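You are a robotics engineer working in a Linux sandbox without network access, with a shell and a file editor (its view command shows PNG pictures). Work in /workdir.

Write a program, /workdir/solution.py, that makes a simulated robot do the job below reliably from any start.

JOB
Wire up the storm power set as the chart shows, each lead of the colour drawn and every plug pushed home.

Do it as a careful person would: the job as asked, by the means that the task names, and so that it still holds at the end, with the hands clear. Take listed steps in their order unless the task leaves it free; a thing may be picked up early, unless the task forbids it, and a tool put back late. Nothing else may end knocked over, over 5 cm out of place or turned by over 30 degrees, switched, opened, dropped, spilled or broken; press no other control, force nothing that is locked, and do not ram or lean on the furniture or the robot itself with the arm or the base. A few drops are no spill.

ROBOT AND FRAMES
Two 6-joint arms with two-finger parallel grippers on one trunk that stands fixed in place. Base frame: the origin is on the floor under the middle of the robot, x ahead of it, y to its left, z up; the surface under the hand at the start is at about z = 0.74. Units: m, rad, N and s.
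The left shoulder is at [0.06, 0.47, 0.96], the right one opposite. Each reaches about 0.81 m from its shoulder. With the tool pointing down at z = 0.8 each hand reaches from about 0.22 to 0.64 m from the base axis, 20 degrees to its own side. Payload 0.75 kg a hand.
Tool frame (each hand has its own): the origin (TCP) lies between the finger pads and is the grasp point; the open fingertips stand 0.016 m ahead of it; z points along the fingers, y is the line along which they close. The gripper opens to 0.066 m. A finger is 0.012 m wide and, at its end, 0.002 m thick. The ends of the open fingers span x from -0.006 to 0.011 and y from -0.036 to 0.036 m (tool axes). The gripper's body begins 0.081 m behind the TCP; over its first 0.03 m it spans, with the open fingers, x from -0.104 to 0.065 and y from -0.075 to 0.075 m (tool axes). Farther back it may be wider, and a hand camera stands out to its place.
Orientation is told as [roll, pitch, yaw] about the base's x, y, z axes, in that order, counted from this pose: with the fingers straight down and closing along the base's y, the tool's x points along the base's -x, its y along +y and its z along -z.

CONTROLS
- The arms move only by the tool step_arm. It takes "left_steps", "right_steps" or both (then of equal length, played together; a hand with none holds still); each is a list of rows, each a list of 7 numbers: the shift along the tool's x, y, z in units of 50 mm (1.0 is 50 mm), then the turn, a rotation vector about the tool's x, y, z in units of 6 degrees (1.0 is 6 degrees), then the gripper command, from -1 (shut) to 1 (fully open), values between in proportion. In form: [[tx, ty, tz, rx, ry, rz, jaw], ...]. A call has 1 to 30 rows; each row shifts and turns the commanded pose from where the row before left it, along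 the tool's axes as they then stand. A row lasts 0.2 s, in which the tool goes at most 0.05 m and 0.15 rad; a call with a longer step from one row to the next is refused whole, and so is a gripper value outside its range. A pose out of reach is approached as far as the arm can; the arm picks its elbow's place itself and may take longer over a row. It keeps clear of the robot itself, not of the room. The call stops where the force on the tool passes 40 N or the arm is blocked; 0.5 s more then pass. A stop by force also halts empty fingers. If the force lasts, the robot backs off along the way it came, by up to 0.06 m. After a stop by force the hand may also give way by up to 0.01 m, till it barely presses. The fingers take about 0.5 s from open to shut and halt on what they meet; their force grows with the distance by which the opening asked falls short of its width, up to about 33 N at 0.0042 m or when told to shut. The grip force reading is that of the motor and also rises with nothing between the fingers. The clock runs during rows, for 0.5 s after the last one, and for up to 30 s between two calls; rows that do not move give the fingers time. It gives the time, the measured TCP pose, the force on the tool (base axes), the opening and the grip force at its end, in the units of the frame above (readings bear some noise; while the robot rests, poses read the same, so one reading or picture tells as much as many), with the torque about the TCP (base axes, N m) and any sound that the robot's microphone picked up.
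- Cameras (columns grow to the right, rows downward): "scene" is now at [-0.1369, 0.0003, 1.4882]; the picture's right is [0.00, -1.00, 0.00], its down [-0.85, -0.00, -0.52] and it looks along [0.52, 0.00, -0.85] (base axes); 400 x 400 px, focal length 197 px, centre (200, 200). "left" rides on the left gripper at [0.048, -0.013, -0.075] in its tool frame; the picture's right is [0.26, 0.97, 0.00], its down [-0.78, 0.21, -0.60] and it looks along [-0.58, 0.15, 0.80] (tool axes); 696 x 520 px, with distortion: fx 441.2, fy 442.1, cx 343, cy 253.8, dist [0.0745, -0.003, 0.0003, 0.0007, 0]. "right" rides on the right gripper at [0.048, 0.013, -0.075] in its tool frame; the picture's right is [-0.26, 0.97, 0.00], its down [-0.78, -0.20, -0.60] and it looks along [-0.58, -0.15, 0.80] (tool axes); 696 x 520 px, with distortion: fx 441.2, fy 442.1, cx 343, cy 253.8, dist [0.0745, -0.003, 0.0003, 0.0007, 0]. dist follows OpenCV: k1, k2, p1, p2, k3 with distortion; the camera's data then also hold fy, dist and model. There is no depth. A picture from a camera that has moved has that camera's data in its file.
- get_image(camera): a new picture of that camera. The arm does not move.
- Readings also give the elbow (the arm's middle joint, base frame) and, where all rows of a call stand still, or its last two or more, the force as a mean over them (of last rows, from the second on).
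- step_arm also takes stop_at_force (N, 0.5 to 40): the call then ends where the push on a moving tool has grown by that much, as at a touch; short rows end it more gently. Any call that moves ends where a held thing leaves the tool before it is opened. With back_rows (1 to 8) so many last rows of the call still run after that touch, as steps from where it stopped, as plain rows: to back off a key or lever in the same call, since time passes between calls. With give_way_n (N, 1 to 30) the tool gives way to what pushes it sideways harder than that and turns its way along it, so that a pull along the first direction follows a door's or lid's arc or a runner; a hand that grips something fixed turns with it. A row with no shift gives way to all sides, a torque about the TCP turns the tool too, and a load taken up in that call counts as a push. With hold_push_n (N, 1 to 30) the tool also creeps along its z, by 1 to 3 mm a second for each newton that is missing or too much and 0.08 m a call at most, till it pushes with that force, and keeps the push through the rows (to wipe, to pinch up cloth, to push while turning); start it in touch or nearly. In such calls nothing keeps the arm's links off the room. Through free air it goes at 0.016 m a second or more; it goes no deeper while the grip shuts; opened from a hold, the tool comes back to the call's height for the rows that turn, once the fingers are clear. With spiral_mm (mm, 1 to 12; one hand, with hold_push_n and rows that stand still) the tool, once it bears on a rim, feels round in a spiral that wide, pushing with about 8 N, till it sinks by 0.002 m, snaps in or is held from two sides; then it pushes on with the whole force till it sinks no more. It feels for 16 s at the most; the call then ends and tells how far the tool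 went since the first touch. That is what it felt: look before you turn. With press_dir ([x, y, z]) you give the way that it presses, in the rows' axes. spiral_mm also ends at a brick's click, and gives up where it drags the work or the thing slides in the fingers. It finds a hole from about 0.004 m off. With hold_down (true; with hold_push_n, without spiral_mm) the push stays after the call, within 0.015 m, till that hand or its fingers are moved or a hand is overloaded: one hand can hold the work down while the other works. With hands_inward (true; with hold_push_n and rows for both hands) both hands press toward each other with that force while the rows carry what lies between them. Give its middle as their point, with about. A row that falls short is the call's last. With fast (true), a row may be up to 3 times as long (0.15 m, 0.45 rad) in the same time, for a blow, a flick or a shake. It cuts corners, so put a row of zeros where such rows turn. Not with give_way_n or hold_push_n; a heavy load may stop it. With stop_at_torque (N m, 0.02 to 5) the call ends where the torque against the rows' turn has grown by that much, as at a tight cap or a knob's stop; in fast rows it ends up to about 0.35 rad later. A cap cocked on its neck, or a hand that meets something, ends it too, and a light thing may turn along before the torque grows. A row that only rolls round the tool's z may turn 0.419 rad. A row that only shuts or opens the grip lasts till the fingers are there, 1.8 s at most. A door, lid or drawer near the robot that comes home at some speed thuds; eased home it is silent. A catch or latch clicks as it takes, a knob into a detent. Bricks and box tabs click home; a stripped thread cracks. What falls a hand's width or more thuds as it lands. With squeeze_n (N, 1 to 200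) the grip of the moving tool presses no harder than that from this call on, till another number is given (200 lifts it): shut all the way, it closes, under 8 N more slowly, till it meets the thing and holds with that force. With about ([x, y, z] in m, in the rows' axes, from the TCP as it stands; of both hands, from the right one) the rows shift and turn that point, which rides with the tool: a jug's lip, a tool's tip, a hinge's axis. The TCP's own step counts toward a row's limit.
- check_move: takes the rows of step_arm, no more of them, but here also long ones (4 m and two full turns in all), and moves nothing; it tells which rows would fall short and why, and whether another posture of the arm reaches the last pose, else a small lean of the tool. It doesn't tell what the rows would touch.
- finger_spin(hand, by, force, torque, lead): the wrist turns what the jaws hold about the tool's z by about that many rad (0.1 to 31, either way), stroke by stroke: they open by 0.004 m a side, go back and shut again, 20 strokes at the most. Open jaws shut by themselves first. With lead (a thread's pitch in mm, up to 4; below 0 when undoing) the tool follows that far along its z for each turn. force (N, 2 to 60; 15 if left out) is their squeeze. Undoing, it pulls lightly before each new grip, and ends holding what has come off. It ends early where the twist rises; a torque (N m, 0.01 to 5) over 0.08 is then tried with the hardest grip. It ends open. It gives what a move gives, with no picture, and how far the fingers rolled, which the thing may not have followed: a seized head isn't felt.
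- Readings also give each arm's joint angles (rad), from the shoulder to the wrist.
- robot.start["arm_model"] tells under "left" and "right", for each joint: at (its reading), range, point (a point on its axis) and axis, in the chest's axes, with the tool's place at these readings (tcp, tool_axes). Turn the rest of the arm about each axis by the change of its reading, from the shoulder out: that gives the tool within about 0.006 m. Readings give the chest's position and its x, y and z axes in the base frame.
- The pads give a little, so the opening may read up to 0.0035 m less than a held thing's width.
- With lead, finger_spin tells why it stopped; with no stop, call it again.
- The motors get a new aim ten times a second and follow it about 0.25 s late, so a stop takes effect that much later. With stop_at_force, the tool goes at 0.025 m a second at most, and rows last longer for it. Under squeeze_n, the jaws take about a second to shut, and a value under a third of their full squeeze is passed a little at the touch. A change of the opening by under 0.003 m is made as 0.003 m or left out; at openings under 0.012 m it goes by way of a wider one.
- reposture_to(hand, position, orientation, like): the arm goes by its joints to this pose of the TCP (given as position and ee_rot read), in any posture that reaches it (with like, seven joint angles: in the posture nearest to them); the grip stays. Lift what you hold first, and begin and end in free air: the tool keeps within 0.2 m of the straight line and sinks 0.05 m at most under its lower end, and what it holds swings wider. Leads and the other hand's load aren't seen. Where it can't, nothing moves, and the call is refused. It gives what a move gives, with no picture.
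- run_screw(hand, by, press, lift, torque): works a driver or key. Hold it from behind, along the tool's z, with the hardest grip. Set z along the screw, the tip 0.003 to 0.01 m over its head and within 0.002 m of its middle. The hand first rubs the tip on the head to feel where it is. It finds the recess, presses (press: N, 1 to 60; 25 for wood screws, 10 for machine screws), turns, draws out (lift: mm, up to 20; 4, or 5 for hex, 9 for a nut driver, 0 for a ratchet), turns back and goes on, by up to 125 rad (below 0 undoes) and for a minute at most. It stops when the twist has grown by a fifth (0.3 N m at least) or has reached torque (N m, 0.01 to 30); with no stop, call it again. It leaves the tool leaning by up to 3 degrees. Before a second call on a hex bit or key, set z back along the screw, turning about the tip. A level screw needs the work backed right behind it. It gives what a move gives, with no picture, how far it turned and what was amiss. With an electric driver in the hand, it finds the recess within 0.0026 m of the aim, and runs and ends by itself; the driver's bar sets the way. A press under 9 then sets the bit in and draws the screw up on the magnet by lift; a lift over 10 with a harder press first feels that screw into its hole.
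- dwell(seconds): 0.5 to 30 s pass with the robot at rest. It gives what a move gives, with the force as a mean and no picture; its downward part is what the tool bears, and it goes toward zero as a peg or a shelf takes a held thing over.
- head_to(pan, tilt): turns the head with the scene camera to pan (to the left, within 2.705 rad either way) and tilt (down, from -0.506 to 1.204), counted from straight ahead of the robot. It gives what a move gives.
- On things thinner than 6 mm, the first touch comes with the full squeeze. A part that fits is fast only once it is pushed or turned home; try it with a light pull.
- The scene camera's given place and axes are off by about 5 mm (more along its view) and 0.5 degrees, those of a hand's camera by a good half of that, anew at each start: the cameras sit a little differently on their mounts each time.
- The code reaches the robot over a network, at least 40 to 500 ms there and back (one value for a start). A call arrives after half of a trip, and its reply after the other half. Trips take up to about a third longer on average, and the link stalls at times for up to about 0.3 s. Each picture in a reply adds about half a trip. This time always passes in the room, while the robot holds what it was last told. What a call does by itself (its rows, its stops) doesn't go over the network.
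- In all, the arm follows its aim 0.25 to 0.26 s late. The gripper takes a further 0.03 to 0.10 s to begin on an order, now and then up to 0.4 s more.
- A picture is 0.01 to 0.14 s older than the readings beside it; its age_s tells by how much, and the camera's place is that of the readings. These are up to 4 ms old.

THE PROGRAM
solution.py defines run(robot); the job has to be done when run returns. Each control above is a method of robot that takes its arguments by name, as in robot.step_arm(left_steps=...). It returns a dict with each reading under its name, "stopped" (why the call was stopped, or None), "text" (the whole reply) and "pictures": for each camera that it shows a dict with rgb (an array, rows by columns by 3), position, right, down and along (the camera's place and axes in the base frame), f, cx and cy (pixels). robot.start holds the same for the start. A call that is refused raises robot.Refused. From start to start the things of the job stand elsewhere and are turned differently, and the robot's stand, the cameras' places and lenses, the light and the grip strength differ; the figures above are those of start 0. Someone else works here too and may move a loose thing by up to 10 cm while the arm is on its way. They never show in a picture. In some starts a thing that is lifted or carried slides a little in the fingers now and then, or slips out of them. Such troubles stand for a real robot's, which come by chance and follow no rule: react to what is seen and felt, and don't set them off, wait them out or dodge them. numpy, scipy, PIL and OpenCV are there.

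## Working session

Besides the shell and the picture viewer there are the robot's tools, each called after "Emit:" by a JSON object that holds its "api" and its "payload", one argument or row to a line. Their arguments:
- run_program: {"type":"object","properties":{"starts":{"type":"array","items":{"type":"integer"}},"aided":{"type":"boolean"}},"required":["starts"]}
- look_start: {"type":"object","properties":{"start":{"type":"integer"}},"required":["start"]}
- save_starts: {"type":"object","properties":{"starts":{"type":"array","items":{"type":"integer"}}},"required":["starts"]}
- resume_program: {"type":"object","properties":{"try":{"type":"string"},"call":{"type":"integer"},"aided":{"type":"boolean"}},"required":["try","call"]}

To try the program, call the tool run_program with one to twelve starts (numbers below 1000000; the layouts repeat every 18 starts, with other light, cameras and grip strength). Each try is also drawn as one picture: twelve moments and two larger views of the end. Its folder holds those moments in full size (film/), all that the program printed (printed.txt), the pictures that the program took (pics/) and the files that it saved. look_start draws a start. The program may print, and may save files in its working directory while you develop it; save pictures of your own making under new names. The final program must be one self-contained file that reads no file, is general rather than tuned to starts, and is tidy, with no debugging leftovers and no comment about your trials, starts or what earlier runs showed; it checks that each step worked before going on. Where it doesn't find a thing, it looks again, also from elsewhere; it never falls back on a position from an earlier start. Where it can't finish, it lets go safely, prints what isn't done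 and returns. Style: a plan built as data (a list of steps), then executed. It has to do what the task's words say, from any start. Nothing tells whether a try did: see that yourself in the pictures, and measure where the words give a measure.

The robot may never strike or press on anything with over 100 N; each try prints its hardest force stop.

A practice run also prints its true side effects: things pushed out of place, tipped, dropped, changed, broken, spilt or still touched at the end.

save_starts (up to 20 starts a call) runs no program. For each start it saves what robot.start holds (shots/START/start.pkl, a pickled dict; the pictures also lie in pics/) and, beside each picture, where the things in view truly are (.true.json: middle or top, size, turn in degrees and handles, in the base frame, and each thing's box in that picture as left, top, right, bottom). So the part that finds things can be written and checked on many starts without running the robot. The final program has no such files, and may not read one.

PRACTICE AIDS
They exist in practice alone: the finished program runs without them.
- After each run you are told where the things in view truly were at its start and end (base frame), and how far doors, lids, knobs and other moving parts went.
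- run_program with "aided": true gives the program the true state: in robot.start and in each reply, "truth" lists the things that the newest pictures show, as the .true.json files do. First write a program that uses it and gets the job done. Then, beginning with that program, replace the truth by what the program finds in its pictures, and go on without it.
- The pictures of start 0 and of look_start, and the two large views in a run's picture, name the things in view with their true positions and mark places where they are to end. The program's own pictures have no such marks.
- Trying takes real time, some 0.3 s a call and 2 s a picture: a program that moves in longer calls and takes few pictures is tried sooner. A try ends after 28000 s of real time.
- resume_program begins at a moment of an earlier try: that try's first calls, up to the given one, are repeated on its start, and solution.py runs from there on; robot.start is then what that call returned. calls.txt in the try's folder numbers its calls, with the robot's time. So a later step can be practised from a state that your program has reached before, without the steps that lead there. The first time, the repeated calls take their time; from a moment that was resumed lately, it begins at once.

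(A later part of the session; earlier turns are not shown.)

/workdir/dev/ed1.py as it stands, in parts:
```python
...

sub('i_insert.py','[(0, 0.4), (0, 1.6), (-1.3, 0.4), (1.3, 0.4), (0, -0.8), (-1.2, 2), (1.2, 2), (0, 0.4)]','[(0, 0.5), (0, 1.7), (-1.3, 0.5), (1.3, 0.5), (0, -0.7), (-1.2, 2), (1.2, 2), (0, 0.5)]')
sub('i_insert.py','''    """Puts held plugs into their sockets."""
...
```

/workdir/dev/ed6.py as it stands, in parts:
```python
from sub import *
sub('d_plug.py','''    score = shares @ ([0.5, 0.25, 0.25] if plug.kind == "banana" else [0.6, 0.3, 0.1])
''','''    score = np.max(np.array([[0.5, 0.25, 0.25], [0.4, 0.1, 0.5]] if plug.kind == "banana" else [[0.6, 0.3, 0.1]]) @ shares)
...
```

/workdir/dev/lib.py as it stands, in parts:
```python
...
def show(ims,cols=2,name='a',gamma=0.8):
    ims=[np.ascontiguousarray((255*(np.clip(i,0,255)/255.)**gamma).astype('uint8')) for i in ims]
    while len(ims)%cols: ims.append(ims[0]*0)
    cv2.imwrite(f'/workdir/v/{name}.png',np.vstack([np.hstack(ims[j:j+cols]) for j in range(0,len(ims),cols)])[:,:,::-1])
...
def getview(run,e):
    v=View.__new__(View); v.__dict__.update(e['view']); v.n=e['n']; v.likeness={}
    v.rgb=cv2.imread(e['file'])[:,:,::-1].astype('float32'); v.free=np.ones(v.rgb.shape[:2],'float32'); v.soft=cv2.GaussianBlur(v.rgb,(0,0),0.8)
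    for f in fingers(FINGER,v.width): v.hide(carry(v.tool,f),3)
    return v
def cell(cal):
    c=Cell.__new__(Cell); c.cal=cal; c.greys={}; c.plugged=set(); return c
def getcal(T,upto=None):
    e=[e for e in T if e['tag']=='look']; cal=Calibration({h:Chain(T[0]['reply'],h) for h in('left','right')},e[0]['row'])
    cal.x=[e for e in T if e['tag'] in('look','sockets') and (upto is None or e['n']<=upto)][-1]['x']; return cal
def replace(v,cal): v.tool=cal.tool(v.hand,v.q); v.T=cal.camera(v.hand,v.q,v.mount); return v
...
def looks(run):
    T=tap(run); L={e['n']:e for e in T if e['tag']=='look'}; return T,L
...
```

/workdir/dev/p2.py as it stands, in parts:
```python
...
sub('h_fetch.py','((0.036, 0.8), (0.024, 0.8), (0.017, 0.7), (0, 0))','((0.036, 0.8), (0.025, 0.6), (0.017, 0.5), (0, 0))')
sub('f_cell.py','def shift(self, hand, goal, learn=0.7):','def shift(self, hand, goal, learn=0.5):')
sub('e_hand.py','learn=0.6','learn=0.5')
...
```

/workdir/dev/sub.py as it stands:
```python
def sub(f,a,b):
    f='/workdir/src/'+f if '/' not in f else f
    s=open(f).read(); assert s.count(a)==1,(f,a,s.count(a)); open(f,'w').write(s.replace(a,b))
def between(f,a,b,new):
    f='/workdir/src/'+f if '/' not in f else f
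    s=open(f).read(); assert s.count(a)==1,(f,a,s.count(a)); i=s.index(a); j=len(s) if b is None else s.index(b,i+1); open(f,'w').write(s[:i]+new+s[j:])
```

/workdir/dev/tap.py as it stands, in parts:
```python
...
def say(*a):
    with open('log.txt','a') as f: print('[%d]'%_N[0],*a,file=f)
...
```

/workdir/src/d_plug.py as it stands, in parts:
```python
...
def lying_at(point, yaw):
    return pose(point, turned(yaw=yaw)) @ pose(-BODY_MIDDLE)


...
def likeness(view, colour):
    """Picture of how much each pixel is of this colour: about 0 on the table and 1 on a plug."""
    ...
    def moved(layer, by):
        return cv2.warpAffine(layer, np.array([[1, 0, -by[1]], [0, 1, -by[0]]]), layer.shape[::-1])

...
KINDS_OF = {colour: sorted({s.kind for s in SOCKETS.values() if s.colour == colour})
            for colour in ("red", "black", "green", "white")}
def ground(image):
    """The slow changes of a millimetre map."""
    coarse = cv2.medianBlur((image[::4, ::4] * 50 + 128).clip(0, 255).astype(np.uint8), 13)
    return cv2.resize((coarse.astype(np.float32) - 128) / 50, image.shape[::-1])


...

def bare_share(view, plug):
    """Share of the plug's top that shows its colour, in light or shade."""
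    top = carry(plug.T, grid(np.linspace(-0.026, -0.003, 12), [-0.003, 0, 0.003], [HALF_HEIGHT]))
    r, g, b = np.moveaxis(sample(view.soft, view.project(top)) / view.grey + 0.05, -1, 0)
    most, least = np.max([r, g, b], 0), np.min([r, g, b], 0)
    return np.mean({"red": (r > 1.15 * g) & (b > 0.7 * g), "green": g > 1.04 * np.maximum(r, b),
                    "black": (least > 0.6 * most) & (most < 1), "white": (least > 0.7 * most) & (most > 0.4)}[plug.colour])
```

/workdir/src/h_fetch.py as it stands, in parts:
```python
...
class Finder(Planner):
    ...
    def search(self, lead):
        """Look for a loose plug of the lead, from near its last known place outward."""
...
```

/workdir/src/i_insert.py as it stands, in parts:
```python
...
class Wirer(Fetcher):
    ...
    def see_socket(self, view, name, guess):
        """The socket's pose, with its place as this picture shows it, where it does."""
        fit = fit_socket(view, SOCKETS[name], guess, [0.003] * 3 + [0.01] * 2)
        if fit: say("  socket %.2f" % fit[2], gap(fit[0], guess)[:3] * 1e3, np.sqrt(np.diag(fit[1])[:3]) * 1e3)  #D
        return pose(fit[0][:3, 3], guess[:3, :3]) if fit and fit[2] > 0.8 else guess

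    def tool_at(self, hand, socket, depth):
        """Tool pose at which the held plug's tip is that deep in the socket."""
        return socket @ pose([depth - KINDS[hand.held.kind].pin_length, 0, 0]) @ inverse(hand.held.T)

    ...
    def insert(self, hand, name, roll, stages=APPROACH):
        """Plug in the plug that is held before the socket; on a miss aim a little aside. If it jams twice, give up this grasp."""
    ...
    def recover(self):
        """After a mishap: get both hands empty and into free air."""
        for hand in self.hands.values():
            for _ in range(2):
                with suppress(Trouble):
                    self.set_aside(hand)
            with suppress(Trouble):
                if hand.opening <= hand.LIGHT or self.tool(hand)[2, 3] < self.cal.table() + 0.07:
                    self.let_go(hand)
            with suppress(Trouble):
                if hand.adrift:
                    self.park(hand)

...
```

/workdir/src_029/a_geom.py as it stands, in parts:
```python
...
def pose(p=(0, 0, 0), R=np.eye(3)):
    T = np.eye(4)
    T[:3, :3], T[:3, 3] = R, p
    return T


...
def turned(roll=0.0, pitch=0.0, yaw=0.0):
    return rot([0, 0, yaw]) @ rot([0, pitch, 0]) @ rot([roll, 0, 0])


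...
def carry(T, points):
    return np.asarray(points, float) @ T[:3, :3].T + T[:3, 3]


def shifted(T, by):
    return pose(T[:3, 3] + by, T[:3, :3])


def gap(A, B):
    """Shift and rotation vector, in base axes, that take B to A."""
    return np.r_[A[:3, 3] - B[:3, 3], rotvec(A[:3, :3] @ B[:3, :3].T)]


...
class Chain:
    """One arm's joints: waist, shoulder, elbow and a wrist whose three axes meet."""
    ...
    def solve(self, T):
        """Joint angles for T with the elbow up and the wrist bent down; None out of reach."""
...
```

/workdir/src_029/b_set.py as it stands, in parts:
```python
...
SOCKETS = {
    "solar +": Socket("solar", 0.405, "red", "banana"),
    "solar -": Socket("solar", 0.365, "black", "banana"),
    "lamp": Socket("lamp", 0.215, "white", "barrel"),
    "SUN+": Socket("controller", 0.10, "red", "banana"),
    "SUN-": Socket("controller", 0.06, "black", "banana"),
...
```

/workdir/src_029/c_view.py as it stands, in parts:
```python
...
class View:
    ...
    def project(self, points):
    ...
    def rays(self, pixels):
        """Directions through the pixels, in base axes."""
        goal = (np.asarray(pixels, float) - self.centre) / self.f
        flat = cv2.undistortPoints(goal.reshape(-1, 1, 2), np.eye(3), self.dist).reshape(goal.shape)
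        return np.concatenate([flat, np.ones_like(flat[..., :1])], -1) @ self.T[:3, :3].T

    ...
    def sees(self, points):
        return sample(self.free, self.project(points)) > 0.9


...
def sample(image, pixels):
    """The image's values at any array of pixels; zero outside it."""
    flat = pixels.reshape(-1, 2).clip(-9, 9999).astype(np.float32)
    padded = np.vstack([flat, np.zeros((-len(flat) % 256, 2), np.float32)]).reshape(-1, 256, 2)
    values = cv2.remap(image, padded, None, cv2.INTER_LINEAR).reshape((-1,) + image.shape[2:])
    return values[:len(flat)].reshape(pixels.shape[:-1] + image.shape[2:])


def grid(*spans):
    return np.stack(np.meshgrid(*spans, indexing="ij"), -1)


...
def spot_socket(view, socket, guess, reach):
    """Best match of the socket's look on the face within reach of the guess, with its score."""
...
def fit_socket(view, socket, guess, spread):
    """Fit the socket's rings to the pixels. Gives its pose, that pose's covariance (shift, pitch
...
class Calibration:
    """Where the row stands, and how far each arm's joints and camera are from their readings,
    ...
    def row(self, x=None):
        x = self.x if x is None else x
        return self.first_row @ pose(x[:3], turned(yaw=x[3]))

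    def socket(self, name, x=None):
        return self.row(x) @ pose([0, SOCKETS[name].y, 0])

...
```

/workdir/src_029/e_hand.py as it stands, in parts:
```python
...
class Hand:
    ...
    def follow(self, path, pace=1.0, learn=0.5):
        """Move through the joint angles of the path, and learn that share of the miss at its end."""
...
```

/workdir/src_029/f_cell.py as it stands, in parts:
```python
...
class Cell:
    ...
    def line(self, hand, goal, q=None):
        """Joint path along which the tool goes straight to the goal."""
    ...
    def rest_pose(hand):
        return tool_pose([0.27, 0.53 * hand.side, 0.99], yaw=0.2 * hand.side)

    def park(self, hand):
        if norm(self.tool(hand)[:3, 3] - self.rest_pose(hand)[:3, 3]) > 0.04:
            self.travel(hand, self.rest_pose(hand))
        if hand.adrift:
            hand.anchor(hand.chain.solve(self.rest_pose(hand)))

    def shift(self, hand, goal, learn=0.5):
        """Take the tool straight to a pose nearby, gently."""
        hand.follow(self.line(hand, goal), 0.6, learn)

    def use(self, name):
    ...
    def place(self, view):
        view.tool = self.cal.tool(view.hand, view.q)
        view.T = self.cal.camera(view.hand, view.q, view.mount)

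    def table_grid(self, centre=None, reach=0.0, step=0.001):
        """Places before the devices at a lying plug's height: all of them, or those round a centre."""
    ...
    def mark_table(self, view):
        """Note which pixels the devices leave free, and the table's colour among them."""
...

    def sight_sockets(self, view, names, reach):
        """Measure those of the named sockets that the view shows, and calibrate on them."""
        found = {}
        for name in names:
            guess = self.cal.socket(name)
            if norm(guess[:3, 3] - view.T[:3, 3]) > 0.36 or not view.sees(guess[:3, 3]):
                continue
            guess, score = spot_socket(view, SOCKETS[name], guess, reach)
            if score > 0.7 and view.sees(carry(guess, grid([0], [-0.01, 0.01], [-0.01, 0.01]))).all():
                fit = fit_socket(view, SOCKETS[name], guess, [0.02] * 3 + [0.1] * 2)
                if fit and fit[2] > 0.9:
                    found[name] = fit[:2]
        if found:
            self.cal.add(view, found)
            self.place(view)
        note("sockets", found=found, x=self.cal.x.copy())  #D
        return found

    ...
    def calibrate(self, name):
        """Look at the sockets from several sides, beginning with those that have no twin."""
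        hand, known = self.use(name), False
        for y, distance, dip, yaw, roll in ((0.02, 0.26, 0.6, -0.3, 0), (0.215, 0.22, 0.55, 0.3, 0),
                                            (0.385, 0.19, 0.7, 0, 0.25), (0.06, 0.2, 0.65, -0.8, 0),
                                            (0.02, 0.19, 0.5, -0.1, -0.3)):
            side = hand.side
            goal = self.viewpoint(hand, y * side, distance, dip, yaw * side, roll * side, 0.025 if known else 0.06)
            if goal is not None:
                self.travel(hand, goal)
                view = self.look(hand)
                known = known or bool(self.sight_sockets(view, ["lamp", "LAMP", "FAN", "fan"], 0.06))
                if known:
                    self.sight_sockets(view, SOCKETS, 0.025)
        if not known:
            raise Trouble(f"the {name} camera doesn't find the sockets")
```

View /workdir/v/a.png

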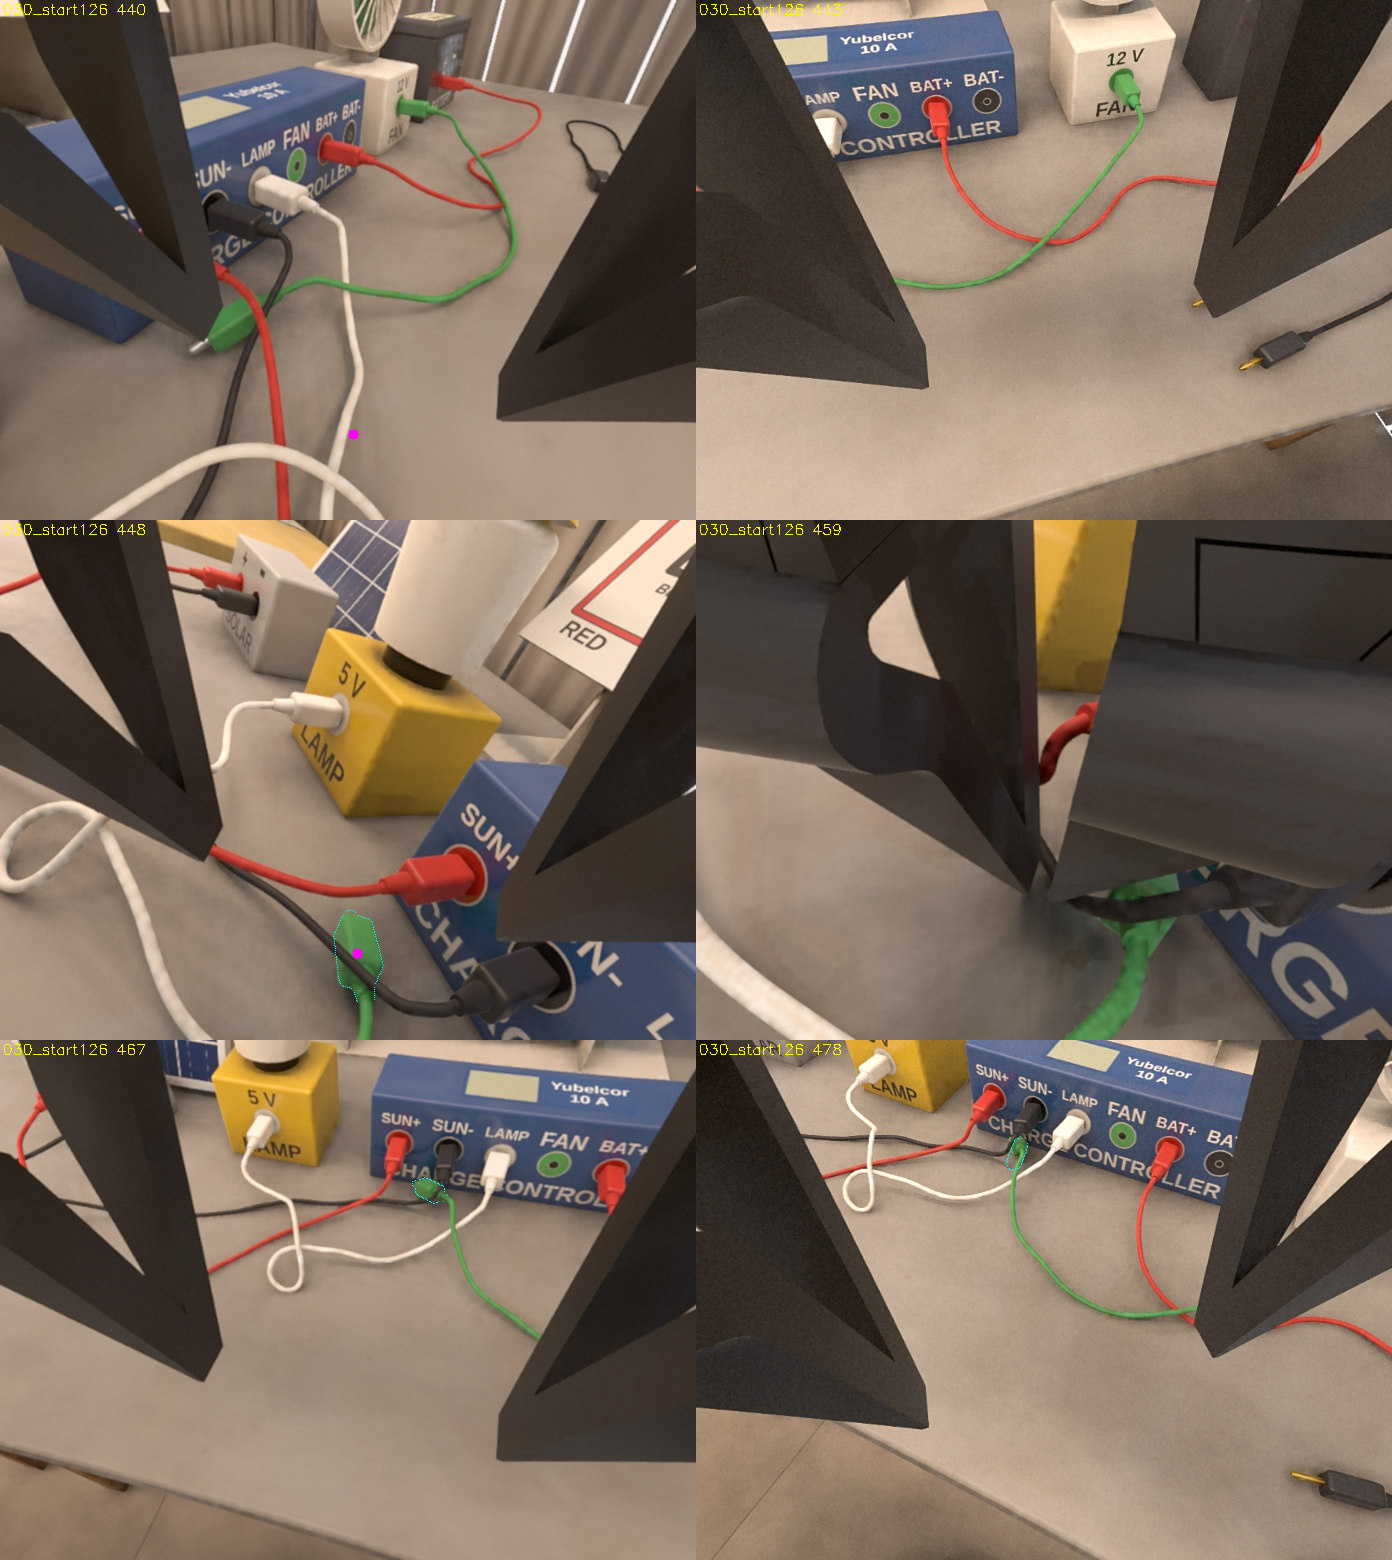

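```bash
cd /workdir; cat > dev/t79.py <<'E'
import glob,re,sys,os
for d in sorted(glob.glob('/workdir/runs/%s_start*'%sys.argv[1])):
    L=open(d+'/log.txt').read().split('\n'); near=None
    for i,l in enumerate(L):
        if ' near ' in l: near=l
        if 'crowded' in l and 'landings' not in l:
            m=re.search(r'near (\w+) \[(.*?)\] (\w+) (\S+) moved.*\[(.*?)\] (\S+)',near); g=list(map(float,m[2].split())); p=list(map(float,m[5].split()))
            out=''; 
            for k in L[i+1:i+14]:
                if 'lower' in k and 'lower' not in out: out+=' lower '+' '.join(re.findall(r'\[(.*?)\]',k)[1].split())
                if 'width' in k: out+=' w'+k.split()[2]
                if 'draw back' in k: out+=' DB'
                if 'TROUBLE' in k: out+=' !! '+k[14:60]; break
                if 'held' in k: out+=' held '+k.split()[2]+' '+' '.join(re.findall(r'\[(.*?)\]',k)[1].split()); break
                if 'lay down' in k: out+=' lay'; break
            c=l.split()
            if c[2]=='True' or p[0]>-70 or '!!' in out or len(sys.argv)>2: print(d[-3:],l.split()[0],m[1][0],g,m[3],m[4],'x%.0f y%.0f z%.0f h%s'%(*p,m[6]),' '.join(x[:6] for x in c[2:]),out)
E
python3 dev/t79.py 030; grep -h 'crowded' runs/030_*/log.txt | wc -l
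```

```text
120 [105] l [0.35, 0.0, 0.0] banana 0.95 x-203 y191 z-33 h-76.0 True 0.0 30.0 0.0  lower -1.32 1.62 2.24 w11.8 held 0.86 1.11 -0.35 -1.86
120 [192] r [0.0, 0.0, 0.0] barrel 0.85 x-63 y-112 z-35 h-72.0 False 0 0.0 0.0  lower -1.41 -1.27 1.43 w12.2 lay
120 [212] l [0.57, 0.0, 0.0] usb 0.68 x-152 y112 z-36 h-92.0 True -0.008 103.0 34.0  lower -0.43 0.48 0.65 w18.1 !! the fingers didn't close on the white plug alo
120 [230] l [0.57, 0.0, 0.0] barrel 0.85 x-179 y120 z-32 h-121.0 True 0.0 0.0 11.0  lower -0.32 0.86 0.4 w12.0 DB held 0.66 3.93 0.41 -5.42
121 [41] r [0.4, -0.1, 3.14] banana 0.82 x-30 y124 z-34 h-127.0 False 0 0.0 0.0  lower -0.11 -0.29 2.68 w12.0 lay
121 [124] l [0.35, 0.0, 0.0] banana 0.83 x-177 y208 z-32 h-65.0 True 0.008 77.0 5.0  lower 1. 0.04 0.4 w12.0 held 0.80 -2.71 -0.89 0.2
121 [219] r [0.43, 0.3, 0.0] barrel 0.91 x-32 y-122 z-33 h-86.0 False 0 0.0 0.0  lower -1.78 2.03 3.88 w5.5 !! the fingers didn't close on the white plug alo
121 [233] r [0.43, 0.2, 0.0] barrel 0.90 x-40 y-85 z-33 h-87.0 False 0 0.0 0.0  lower -0.73 1.8 3.14 w12.0 held 0.71 0.99 -0.01 -2.34
121 [385] r [0.27, 0.0, 0.0] banana 0.81 x-159 y-256 z-34 h89.0 True 0.0 117.0 27.0  !! the right arm stopped: stopped in row 3 (right
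121 [399] r [0.27, 0.0, 0.0] banana 0.70 x-174 y-230 z-38 h82.0 True 0.0 97.0 30.0  !! the right arm stopped: stopped in row 4 (right
121 [411] r [0.27, 0.0, 0.0] banana 0.82 x-154 y-253 z-34 h93.0 True 0.0 110.0 45.0  lower 1.57 0.09 0.83 w12.0 held 0.75 1.62 -1.72 -1.32
121 [446] r [0.35, 0.1, 0.0] banana 0.82 x-171 y-260 z-35 h65.0 True 0.0 0.0 0.0  lower 0.22 -0.2 0.34 w12.0 held 0.74 1.23 -1.24 0.07
122 [44] l [0.2, 0.3, 0.0] banana 0.92 x-47 y144 z-32 h-108.0 False 0 0.0 0.0  lower 0.91 -0.25 2.54 w11.9 held 0.81 -0.22 -0.76 -3.59
122 [199] r [0.2, 0.0, 0.0] barrel 0.76 x-60 y-4 z-34 h-58.0 True 0.008 65.0 0.0  lower 1.62 2.98 9.11 w11.9 held 0.82 9.74 -0.44 0.29
122 [242] l [0.57, 0.0, 0.0] barrel 0.85 x-118 y33 z-34 h-91.0 True 0.008 25.0 0.0  lower -1.45 0.7 0.2 w11.9 held 0.66 10.7 0.51 -5.35
122 [432] r [0.35, 0.1, 0.0] banana 0.85 x-263 y-213 z-34 h90.0 True 0.0 70.0 0.0  lower 1.11 -0.11 0.54 w11.9 held 0.76 -0.74 -0.06 -0.6
123 [42] l [0.35, 0.0, 0.0] banana 0.75 x-52 y240 z-33 h-62.0 False 0 0.0 0.0  lower 1.47 -0.83 1.45 w12.1 held 0.79 -3.23 -0.35 -0.38
123 [104] l [0.35, 0.0, 0.0] banana 0.88 x-179 y206 z-33 h-81.0 True 0.0 87.0 60.0  lower 1.5 0.95 2.53 w12.1 DB held 0.85 2.45 -1.17 -3.12
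123 [197] r [0.2, 0.1, 0.0] barrel 0.87 x-37 y-102 z-34 h-83.0 False 0 8.0 0.0  lower 0.04 0.6 0.86 w12.1 held 0.82 -1.16 -0.17 -0.79
123 [218] l [0.57, 0.0, 0.0] barrel 0.81 x-173 y8 z-32 h-111.0 True -0.008 60.0 203.0  lower -0.32 -1.21 0.66 w12.1 DB held 0.70 2.14 0.47 -2.51
123 [251] r [0.2, -0.45, 0.0] banana 0.94 x-44 y-186 z-32 h128.0 False 0 0.0 0.0  lower 0.77 -1.97 3.79 w12.2 held 0.74 1.62 0.86 -5.09
123 [316] r [0.35, 0.0, 0.0] banana 0.86 x-161 y-204 z-34 h83.0 True 0.0 0.0 34.0  lower -0.91 0.37 -0.59 w12.1 DB held 0.76 0.05 0.4 0.44
123 [349] r [0.35, 0.0, 0.0] banana 0.85 x-209 y-197 z-34 h83.0 True -0.008 63.0 32.0  lower 1.18 -0.56 0.35 w12.1 DB held 0.78 -0.95 0.66 -0.48
124 [56] l [0.27, 0.45, 0.3] banana 0.91 x-30 y200 z-32 h-103.0 True 0.0 0.0 55.0  lower 2.04 0.06 3.9 !! he left arm stopped: stopped in row 4 (left ha
124 [99] l [0.4, -0.2, 2.84] banana 0.93 x-28 y198 z-33 h-92.0 True 0.0 0.0 43.0  lower 1.43 -4.11 7.41 !! the left arm stopped: stopped in row 3 (left h
124 [120] l [0.6, -0.45, 2.84] banana 0.91 x-27 y202 z-33 h-93.0 True -0.008 0.0 22.0  lower 0.62 -2.5 5.77 w12.2 lay
124 [231] r [0.2, 0.0, 0.0] usb 0.88 x-111 y-7 z-34 h-103.0 True 0.016 43.0 0.0  lower -0.89 0.76 -0.47 w15.0 held 0.70 3.62 1.55 -1.64
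124 [266] r [0.2, 0.0, 0.0] barrel 0.88 x-68 y-19 z-34 h-64.0 False 0 0.0 0.0  lower -0.22 0.4 1.49 w12.0 held 0.80 0.09 2.05 0.74
124 [287] l [0.57, 0.0, 0.0] barrel 0.79 x-174 y42 z-32 h-77.0 True 0.0 0.0 26.0  lower 1.82 -2.29 9.86 w16.8 !! the fingers didn't close on the white plug alo
124 [306] l [0.57, 0.0, 0.0] barrel 0.76 x-157 y40 z-33 h-73.0 True 0.0 0.0 0.0  lower -0.21 0.51 1.83 w12.0 held 0.68 8.85 1.02 -4.7
124 [355] l [0.57, 0.0, 0.0] barrel 0.85 x-103 y201 z-32 h-5.0 True 0.0 31.0 0.0  lower 0.64 -1.9 3.99 w12.0 held 0.79 2.07 1.51 -3.25
124 [386] r [-0.2, -0.2, 0.0] banana 0.83 x-21 y-140 z-33 h112.0 False 0 0.0 0.0  lower 0.15 0.72 -0.76 w12.1 lay
125 [42] l [-0.2, 0.1, 0.0] banana 0.83 x-48 y192 z-32 h-114.0 True 0.0 0.0 31.0  lower -0.35 0.59 -0.48 w11.9 lay
125 [60] l [0.35, 0.0, 0.0] banana 0.88 x-112 y122 z-33 h-115.0 True 0.0 59.0 0.0  lower 1.16 -0.68 1.86 w11.9 held 0.78 -0.32 -1.27 -1.12
125 [159] l [0.35, 0.0, 0.0] banana 0.84 x-190 y258 z-34 h-128.0 True 0.016 86.0 0.0  lower 0.71 0.45 -0.2 w11.9 held 0.84 1.08 -0.97 -0.43
125 [191] l [0.35, 0.0, 0.0] usb 0.90 x-158 y6 z-33 h-120.0 True -0.008 67.0 36.0  lower 0.73 0.81 -0.18 w14.9 held 0.69 0.1 -0.39 -2.05
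125 [311] r [0.35, 0.0, 0.0] banana 0.87 x-153 y-182 z-33 h79.0 True 0.0 57.0 17.0  lower 0.64 1.41 0.21 w11.9 held 0.83 -2.62 0.95 0.02
126 [44] l [0.2, 0.1, 0.0] banana 0.74 x-70 y149 z-32 h-111.0 False 0 0.0 0.0  lower 1.28 0.23 2.76 w12.0 held 0.83 -1.83 -0.64 -1.34
126 [113] l [0.27, 0.0, 0.0] banana 0.84 x-175 y246 z-33 h-67.0 True 0.0 84.0 0.0  lower 1.97 -0.18 3.38 w12.0 held 0.83 1.61 -1.15 -0.49
126 [175] r [0.2, 0.0, 0.0] usb 0.89 x-127 y-152 z-34 h-69.0 True 0.0 0.0 23.0  lower -0.03 0.27 1.07 w14.8 DB held 0.79 -0.37 0.36 -0.85
126 [255] r [0.2, -0.45, -0.3] banana 0.95 x-24 y-264 z-32 h120.0 False 0 1.0 0.0  lower 1.71 -0.91 3.61 w12.0 held 0.79 0.51 -0.02 -5.64
126 [297] r [0.12, -0.1, 0.0] banana 0.82 x-65 y-289 z-33 h115.0 False 0 0.0 0.0  lower 0.94 -0.34 -0.15 w12.0 held 0.78 -1.14 -1.3 0.26
126 [329] l [0.6, 0.1, 0.0] barrel 0.70 x-72 y67 z-33 h-78.0 True 0.024 345.0 131.0  lower 2.47 0.23 3.49 w12.0 held 0.27 -2.92 -0.33 -3.89
126 [354] l [0.6, 0.0, 0.0] barrel 0.72 x-91 y52 z-33 h-72.0 True 0.024 80.0 30.0  lower 1.9 0.43 2.99 w12.0 held 0.80 -1.38 -1.03 -2.19
126 [450] l [0.35, -0.3, -0.3] barrel 0.70 x-36 y96 z-30 h63.0 True 0.0 81.0 108.0  lower -0.85 -2.75 3.92 w4.4 !! the fingers didn't close on the green plug alo
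127 [111] l [0.35, 0.0, 0.0] banana 0.84 x-171 y269 z-33 h-72.0 True -0.016 207.0 61.0  lower 0.5 -0.51 0.55 w11.8 DB held 0.82 0.93 -0.91 -0.47
127 [181] l [0.35, 0.1, 0.0] usb 0.94 x-96 y28 z-34 h-112.0 False 0 0.0 0.0  lower 1.34 0.01 2.25 w14.7 !! the left arm stopped: stopped in row 6 (left h
127 [195] l [0.35, 0.1, 0.3] barrel 0.92 x-52 y9 z-33 h-112.0 False 0 0.0 0.0  lower 3.6 0.73 2.27 w11.8 held 0.78 0.16 -0.2 -2.5
127 [294] r [0.35, -0.1, 0.0] banana 0.89 x-58 y-192 z-33 h82.0 False 0 0.0 0.0  lower 0.2 0.65 0.65 w11.8 held 0.81 -1.13 0.99 -0.29
130 [44] l [0.35, 0.3, 0.3] banana 0.92 x-49 y171 z-32 h-94.0 False 0 0.0 0.0  lower 0.42 0.2 4.96 w12.0 held 0.77 0.54 0.08 -3.01
130 [172] r [0.35, 0.0, 0.0] usb 0.86 x-132 y-79 z-33 h-82.0 True 0.0 54.0 0.0  lower 0.1 1.97 1.98 w15.0 held 0.82 0.28 0.28 -0.62
130 [223] l [0.57, 0.0, 0.0] barrel 0.89 x-193 y-4 z-33 h-120.0 True -0.008 79.0 41.0  lower -0.06 0.81 0.84 w12.0 DB held 0.64 3.27 -0.25 -2.99
130 [388] r [0.35, 0.0, 0.0] banana 0.67 x-180 y-222 z-32 h78.0 True 0.0 67.0 66.0  lower 1.34 0.51 1.28 w12.0 DB held 0.81 3.77 1.03 0.46
134 [42] l [0.35, 0.3, 0.3] banana 0.93 x-63 y210 z-33 h-113.0 False 0 0.0 0.0  lower 0.91 2.11 2.55 w12.1 held 0.79 2.89 -1.72 -3.81
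134 [132] l [0.57, 0.0, 0.3] barrel 0.93 x-59 y-32 z-34 h-79.0 False 0 0.0 0.0  lower 0.66 -0.49 0.82 w11.9 held 0.78 0.95 -0.64 -0.67
134 [162] r [0.27, 0.0, 0.0] banana 0.94 x-63 y-216 z-33 h58.0 True 0.008 19.0 0.0  lower -0.41 0.12 2.59 w11.9 held 0.74 -4.29 1.63 -1.65
134 [256] r [0.35, 0.2, 0.0] banana 0.93 x-42 y-304 z-32 h17.0 True 0.008 80.0 6.0  lower 0.53 -1.45 3.57 w11.9 held 0.77 -2.76 1.54 -2.59
134 [287] r [0.64, 0.0, 0.0] barrel 0.82 x-167 y189 z-33 h96.0 True 0.0 92.0 66.0  lower 9.58 1.11 11.67 w11.9 DB !! the right arm stopped: stopped in row 6 (right
134 [340] r [0.35, 0.0, 0.0] barrel 0.69 x-158 y149 z-36 h95.0 True 0.0 65.0 0.0  lower 1.16 1.02 2.12 w11.9 held 0.61 -7.85 0.52 -4.47
134 [402] l [0.35, 0.0, 0.0] banana 0.88 x-154 y230 z-34 h-96.0 True 0.008 168.0 18.0  lower 2.2 -5.21 11.54 w11.9 held 0.80 -9.27 -0.78 -6.48
134 [425] l [0.35, 0.0, 0.0] banana 0.82 x-109 y288 z-34 h-89.0 True 0.0 115.0 53.0  lower -0.89 -0.36 0.26 w11.9 DB held 0.86 -0.66 -1. 0.02
134 [459] l [0.35, 0.0, 0.0] banana 0.92 x-134 y278 z-33 h-98.0 True 0.0 0.0 36.0  lower -1.87 1. -0.41 w11.9 DB held 0.86 -1.14 -0.71 0.75
134 [496] r [0.27, 0.0, 0.0] banana 0.81 x-222 y-175 z-33 h149.0 True 0.0 30.0 0.0  lower 3.1 -0.13 8.31 w11.9 held 0.71 2.36 -0.14 -9.79
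135 [44] l [0.35, 0.2, 0.0] banana 0.87 x-64 y244 z-33 h-114.0 False 0 0.0 0.0  lower -0.48 0.2 0.34 w12.2 held 0.81 -0.44 -0.82 -0.1
135 [104] l [0.35, 0.0, 0.0] banana 0.91 x-180 y215 z-32 h-82.0 True 0.0 97.0 89.0  lower 0.77 -0. 1.58 w12.2 DB held 0.85 2.52 -0.63 1.37
135 [215] r [-0.2, 0.3, 0.0] barrel 0.92 x-44 y-139 z-34 h-90.0 False 0 0.0 0.0  lower -0.09 0.24 -0.44 w12.2 lay
135 [235] l [0.57, 0.0, 0.0] barrel 0.92 x-195 y-63 z-33 h-107.0 True 0.0 80.0 62.0  lower 1.45 -1.39 0.69 w12.2 DB held 0.76 0. -0.02 -0.46
135 [267] r [0.2, -0.45, 0.0] banana 0.93 x-27 y-259 z-33 h96.0 False 0 0.0 0.0  lower -0.02 -0.4 1.63 w12.2 held 0.82 0.02 2.18 -5.09
135 [329] r [0.35, 0.0, 0.0] banana 0.56 x-183 y-201 z-28 h77.0 True 0.0 108.0 74.0  lower -0.46 -0.37 0.8 w12.2 DB held 0.28 -9.89 3.38 -6.77
135 [382] r [0.35, 0.0, 0.0] banana 0.67 x-232 y-186 z-34 h80.0 True -0.008 74.0 48.0  lower 0.28 0.55 0.35 w11.8 DB held 0.83 -2.42 1.7 0.25
137 [123] l [0.35, 0.0, 0.0] banana 0.88 x-180 y202 z-33 h-63.0 True 0.0 111.0 72.0  lower 0.87 -0.79 0.87 w11.8 DB held 0.82 1.02 -1.06 0.74
137 [212] l [0.64, 0.0, 0.0] barrel 0.91 x-49 y-69 z-33 h-55.0 False 0 0.0 0.0  lower 0.38 0.83 -0.13 w11.8 held 0.77 2.52 0.37 0.02
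137 [383] r [0.35, 0.0, 0.0] banana 0.85 x-169 y-220 z-34 h83.0 True 0.0 7.0 9.0  lower 0.12 0.33 -0.04 w11.8 held 0.76 -1.09 -0.63 -0.12
177
```

```bash
cd /workdir; cp -r src src_030; python3 - <<'E'
import sys; sys.path.insert(0,'dev')
from sub import *
# --- first socket search over several depths
sub('f_cell.py','''    def sight_sockets(self, view, names, reach):
        """Measure those of the named sockets that the view shows, and calibrate on them."""
        found = {}
        for name in names:
            guess = self.cal.socket(name)
            if norm(guess[:3, 3] - view.T[:3, 3]) > 0.36 or not view.sees(guess[:3, 3]):
                continue
            guess, score = spot_socket(view, SOCKETS[name], guess, reach)
''','''    def sight_sockets(self, view, names, reach, depths=(0,)):
        """Measure those of the named sockets that the view shows, and calibrate on them. They are
        sought within reach of their expected places, and so much farther along the line of sight."""
        found = {}
        for name in names:
            guess = self.cal.socket(name)
            ray = guess[:3, 3] - view.T[:3, 3]
            if norm(ray) > 0.36 or not view.sees(carry(guess, grid([0], [-reach, 0, reach], [0]))).any():
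                continue
            spots = [spot_socket(view, SOCKETS[name], shifted(guess, depth * ray / norm(ray)), reach) for depth in depths]
            guess, score = max(spots, key=lambda spot: spot[1])
''')
sub('f_cell.py','''known = known or bool(self.sight_sockets(view, ["lamp", "LAMP", "FAN", "fan"], 0.06))''',
'''known = known or bool(self.sight_sockets(view, ["lamp", "LAMP", "FAN", "fan"], 0.06, np.arange(-3, 4) * 0.02))''')
sub('f_cell.py','''        for hand in self.hands.values():
            rest = hand.chain.solve(self.rest_pose(hand))
''','''        for hand in self.hands.values():
            if self.cal is not None:
                self.park(hand)
            rest = hand.chain.solve(self.rest_pose(hand))
''')
sub('f_cell.py','''    def shift(self, hand, goal, learn=0.5):
        """Take the tool straight to a pose nearby, gently."""
        hand.follow(self.line(hand, goal), 0.6, learn)
''','''    def shift(self, hand, goal, learn=0.5, pace=0.6):
        """Take the tool straight to a pose nearby, gently."""
        hand.follow(self.line(hand, goal), pace, learn)
''')
# --- socket fit from several starts
between('i_insert.py','''        fit = fit_socket(view, SOCKETS[name], guess, [0.003] * 3 + [0.01] * 2)''','''    def tool_at(''','''        for y, z in ((0, 0), (0, -3), (0, 3), (3, 0), (-3, 0), (0, -6), (0, 6)):
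            fit = fit_socket(view, SOCKETS[name], guess @ pose([0, 0.001 * y, 0.001 * z]), [0.003] * 3 + [0.01] * 2)
            if fit: say("  socket %.2f" % fit[2], gap(fit[0], guess)[:3] * 1e3, np.sqrt(np.diag(fit[1])[:3]) * 1e3)  #D
            if fit and fit[2] > (0.9 if y or z else 0.8) and norm(gap(fit[0], guess)[:3]) < 0.009:
                return pose(fit[0][:3, 3], guess[:3, :3])
        return guess

''')
sub('d_plug.py','''def bare_share(view, plug):''','''def stretches(view, colour, places):
    """Straight pieces of lead of this colour with nothing beside them, within a millimetre grid of
    places. Each is given as the pose that a plug would have there, both ways round."""
    pixels = view.project(places - [0, 0, 0.004])
    shown = sample(view.free * view.table, pixels) > 0.9
    layers = {name: np.where(shown, sample(likeness(view, name), pixels), 0) for name in KINDS_OF}
    layers = {name: (layer - ground(layer)).clip(0, 0.7) / 0.7 for name, layer in layers.items()}
    taken = (~shown | (np.max(list(layers.values()), 0) > 0.7)).astype(np.float32)
    own, span, scores = cv2.GaussianBlur(layers[colour], (0, 0), 0.8), np.arange(-18, 19), []
    for yaw in np.arange(16) * np.pi / 16:
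        along, across = abs(grid(span, span) @ turned(yaw=yaw)[:2, :2]).transpose(2, 0, 1)
        core, sides = (along < 12) & (across < 1.2), (along < 10) & (6 < across) & (across < 14)
        scores.append(cv2.filter2D(own, -1, core / core.sum()) - 4 * cv2.filter2D(taken, -1, sides / sides.sum()))
    best, yaws, found = np.max(scores, 0), np.argmax(scores, 0) * np.pi / 16, []
    while best.max() > 0.7 and len(found) < 80:
        i, j = np.unravel_index(best.argmax(), best.shape)
        best[max(i - 9, 0):i + 10, max(j - 9, 0):j + 10] = 0
        found += [lying_at(places[i, j], yaws[i, j] + turn) for turn in (0, np.pi)]
    return found


def bare_share(view, plug):''')
E
cd dev; cat > t80.py <<'E'
from lib import *
ims=[]
for a in sys.argv[1:]:
    run,ns=a.split(':'); run=run.replace('s','_start'); T,L=looks(run)
    for n in map(int,ns.split(',')):
        n=max(m for m in L if m<=n); v=getview(run,L[n]); c=cell(getcal(T,n)); c.mark_table(v); im=v.rgb.copy(); t=time.time()
        ray=v.rays(np.array([[343,330.]]))[0]; centre=v.T[:3,3]+ray*(0.745-v.T[2,3])/ray[2]
        for colour,col in (('red',(255,255,0)),('black',(0,255,255)),('green',(255,0,255)),('white',(0,0,255))):
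            for P in stretches(v,colour,c.table_grid(centre,0.16))[::2]:
                u=v.project(carry(P,np.array([[-0.014,-0.006,-0.004],[-0.014,0.006,-0.004]]))).round().astype(int)
                cv2.line(im,tuple(map(int,u[0])),tuple(map(int,u[1])),col,1)
        print(n,time.time()-t)
        im=im[::-1,::-1].copy(); cv2.putText(im,'%s %d'%(run,n),(2,14),0,.5,(255,255,0)); ims.append(im)
show(ims,2)
E
rm -f ../v/a.png; python3 t80.py 030s126:467,478,448 030s121:385 030s134:287 030s124:287
python3 - <<'E'
from lib import *
T,L=looks('030_start124')
for n in (6,8,12):
    cal=Calibration({h:Chain(T[0]['reply'],h) for h in('left','right')},L[6]['row']); c=cell(cal); v=getview('030_start124',L[n]); c.place(v)
    import builtins; globals()['note']=lambda *a,**k:None
    import lib; lib.note=lambda *a,**k:None
    t=time.time(); f=c.sight_sockets(v,["lamp", "LAMP", "FAN", "fan"], 0.06, np.arange(-3, 4) * 0.02); print(n,list(f),cal.row()[:3,3],time.time()-t)
    f=c.sight_sockets(v,SOCKETS,0.025); print(list(f),cal.row()[:3,3])
E
```

```text
467 1.5786476135253906
478 1.4788038730621338
448 1.520186424255371
385 1.5476608276367188
287 1.4032721519470215
287 1.5833423137664795
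6 ['LAMP'] [ 0.55 -0.11  0.78] 0.5019791126251221
['SUN+', 'SUN-', 'LAMP'] [ 0.55 -0.09  0.78]
8 ['lamp'] [ 0.54 -0.11  0.78] 0.2639799118041992
['lamp'] [ 0.54 -0.11  0.78]
12 ['LAMP'] [ 0.55 -0.1   0.78] 0.5276846885681152
['SUN-', 'LAMP'] [ 0.55 -0.09  0.78]
```

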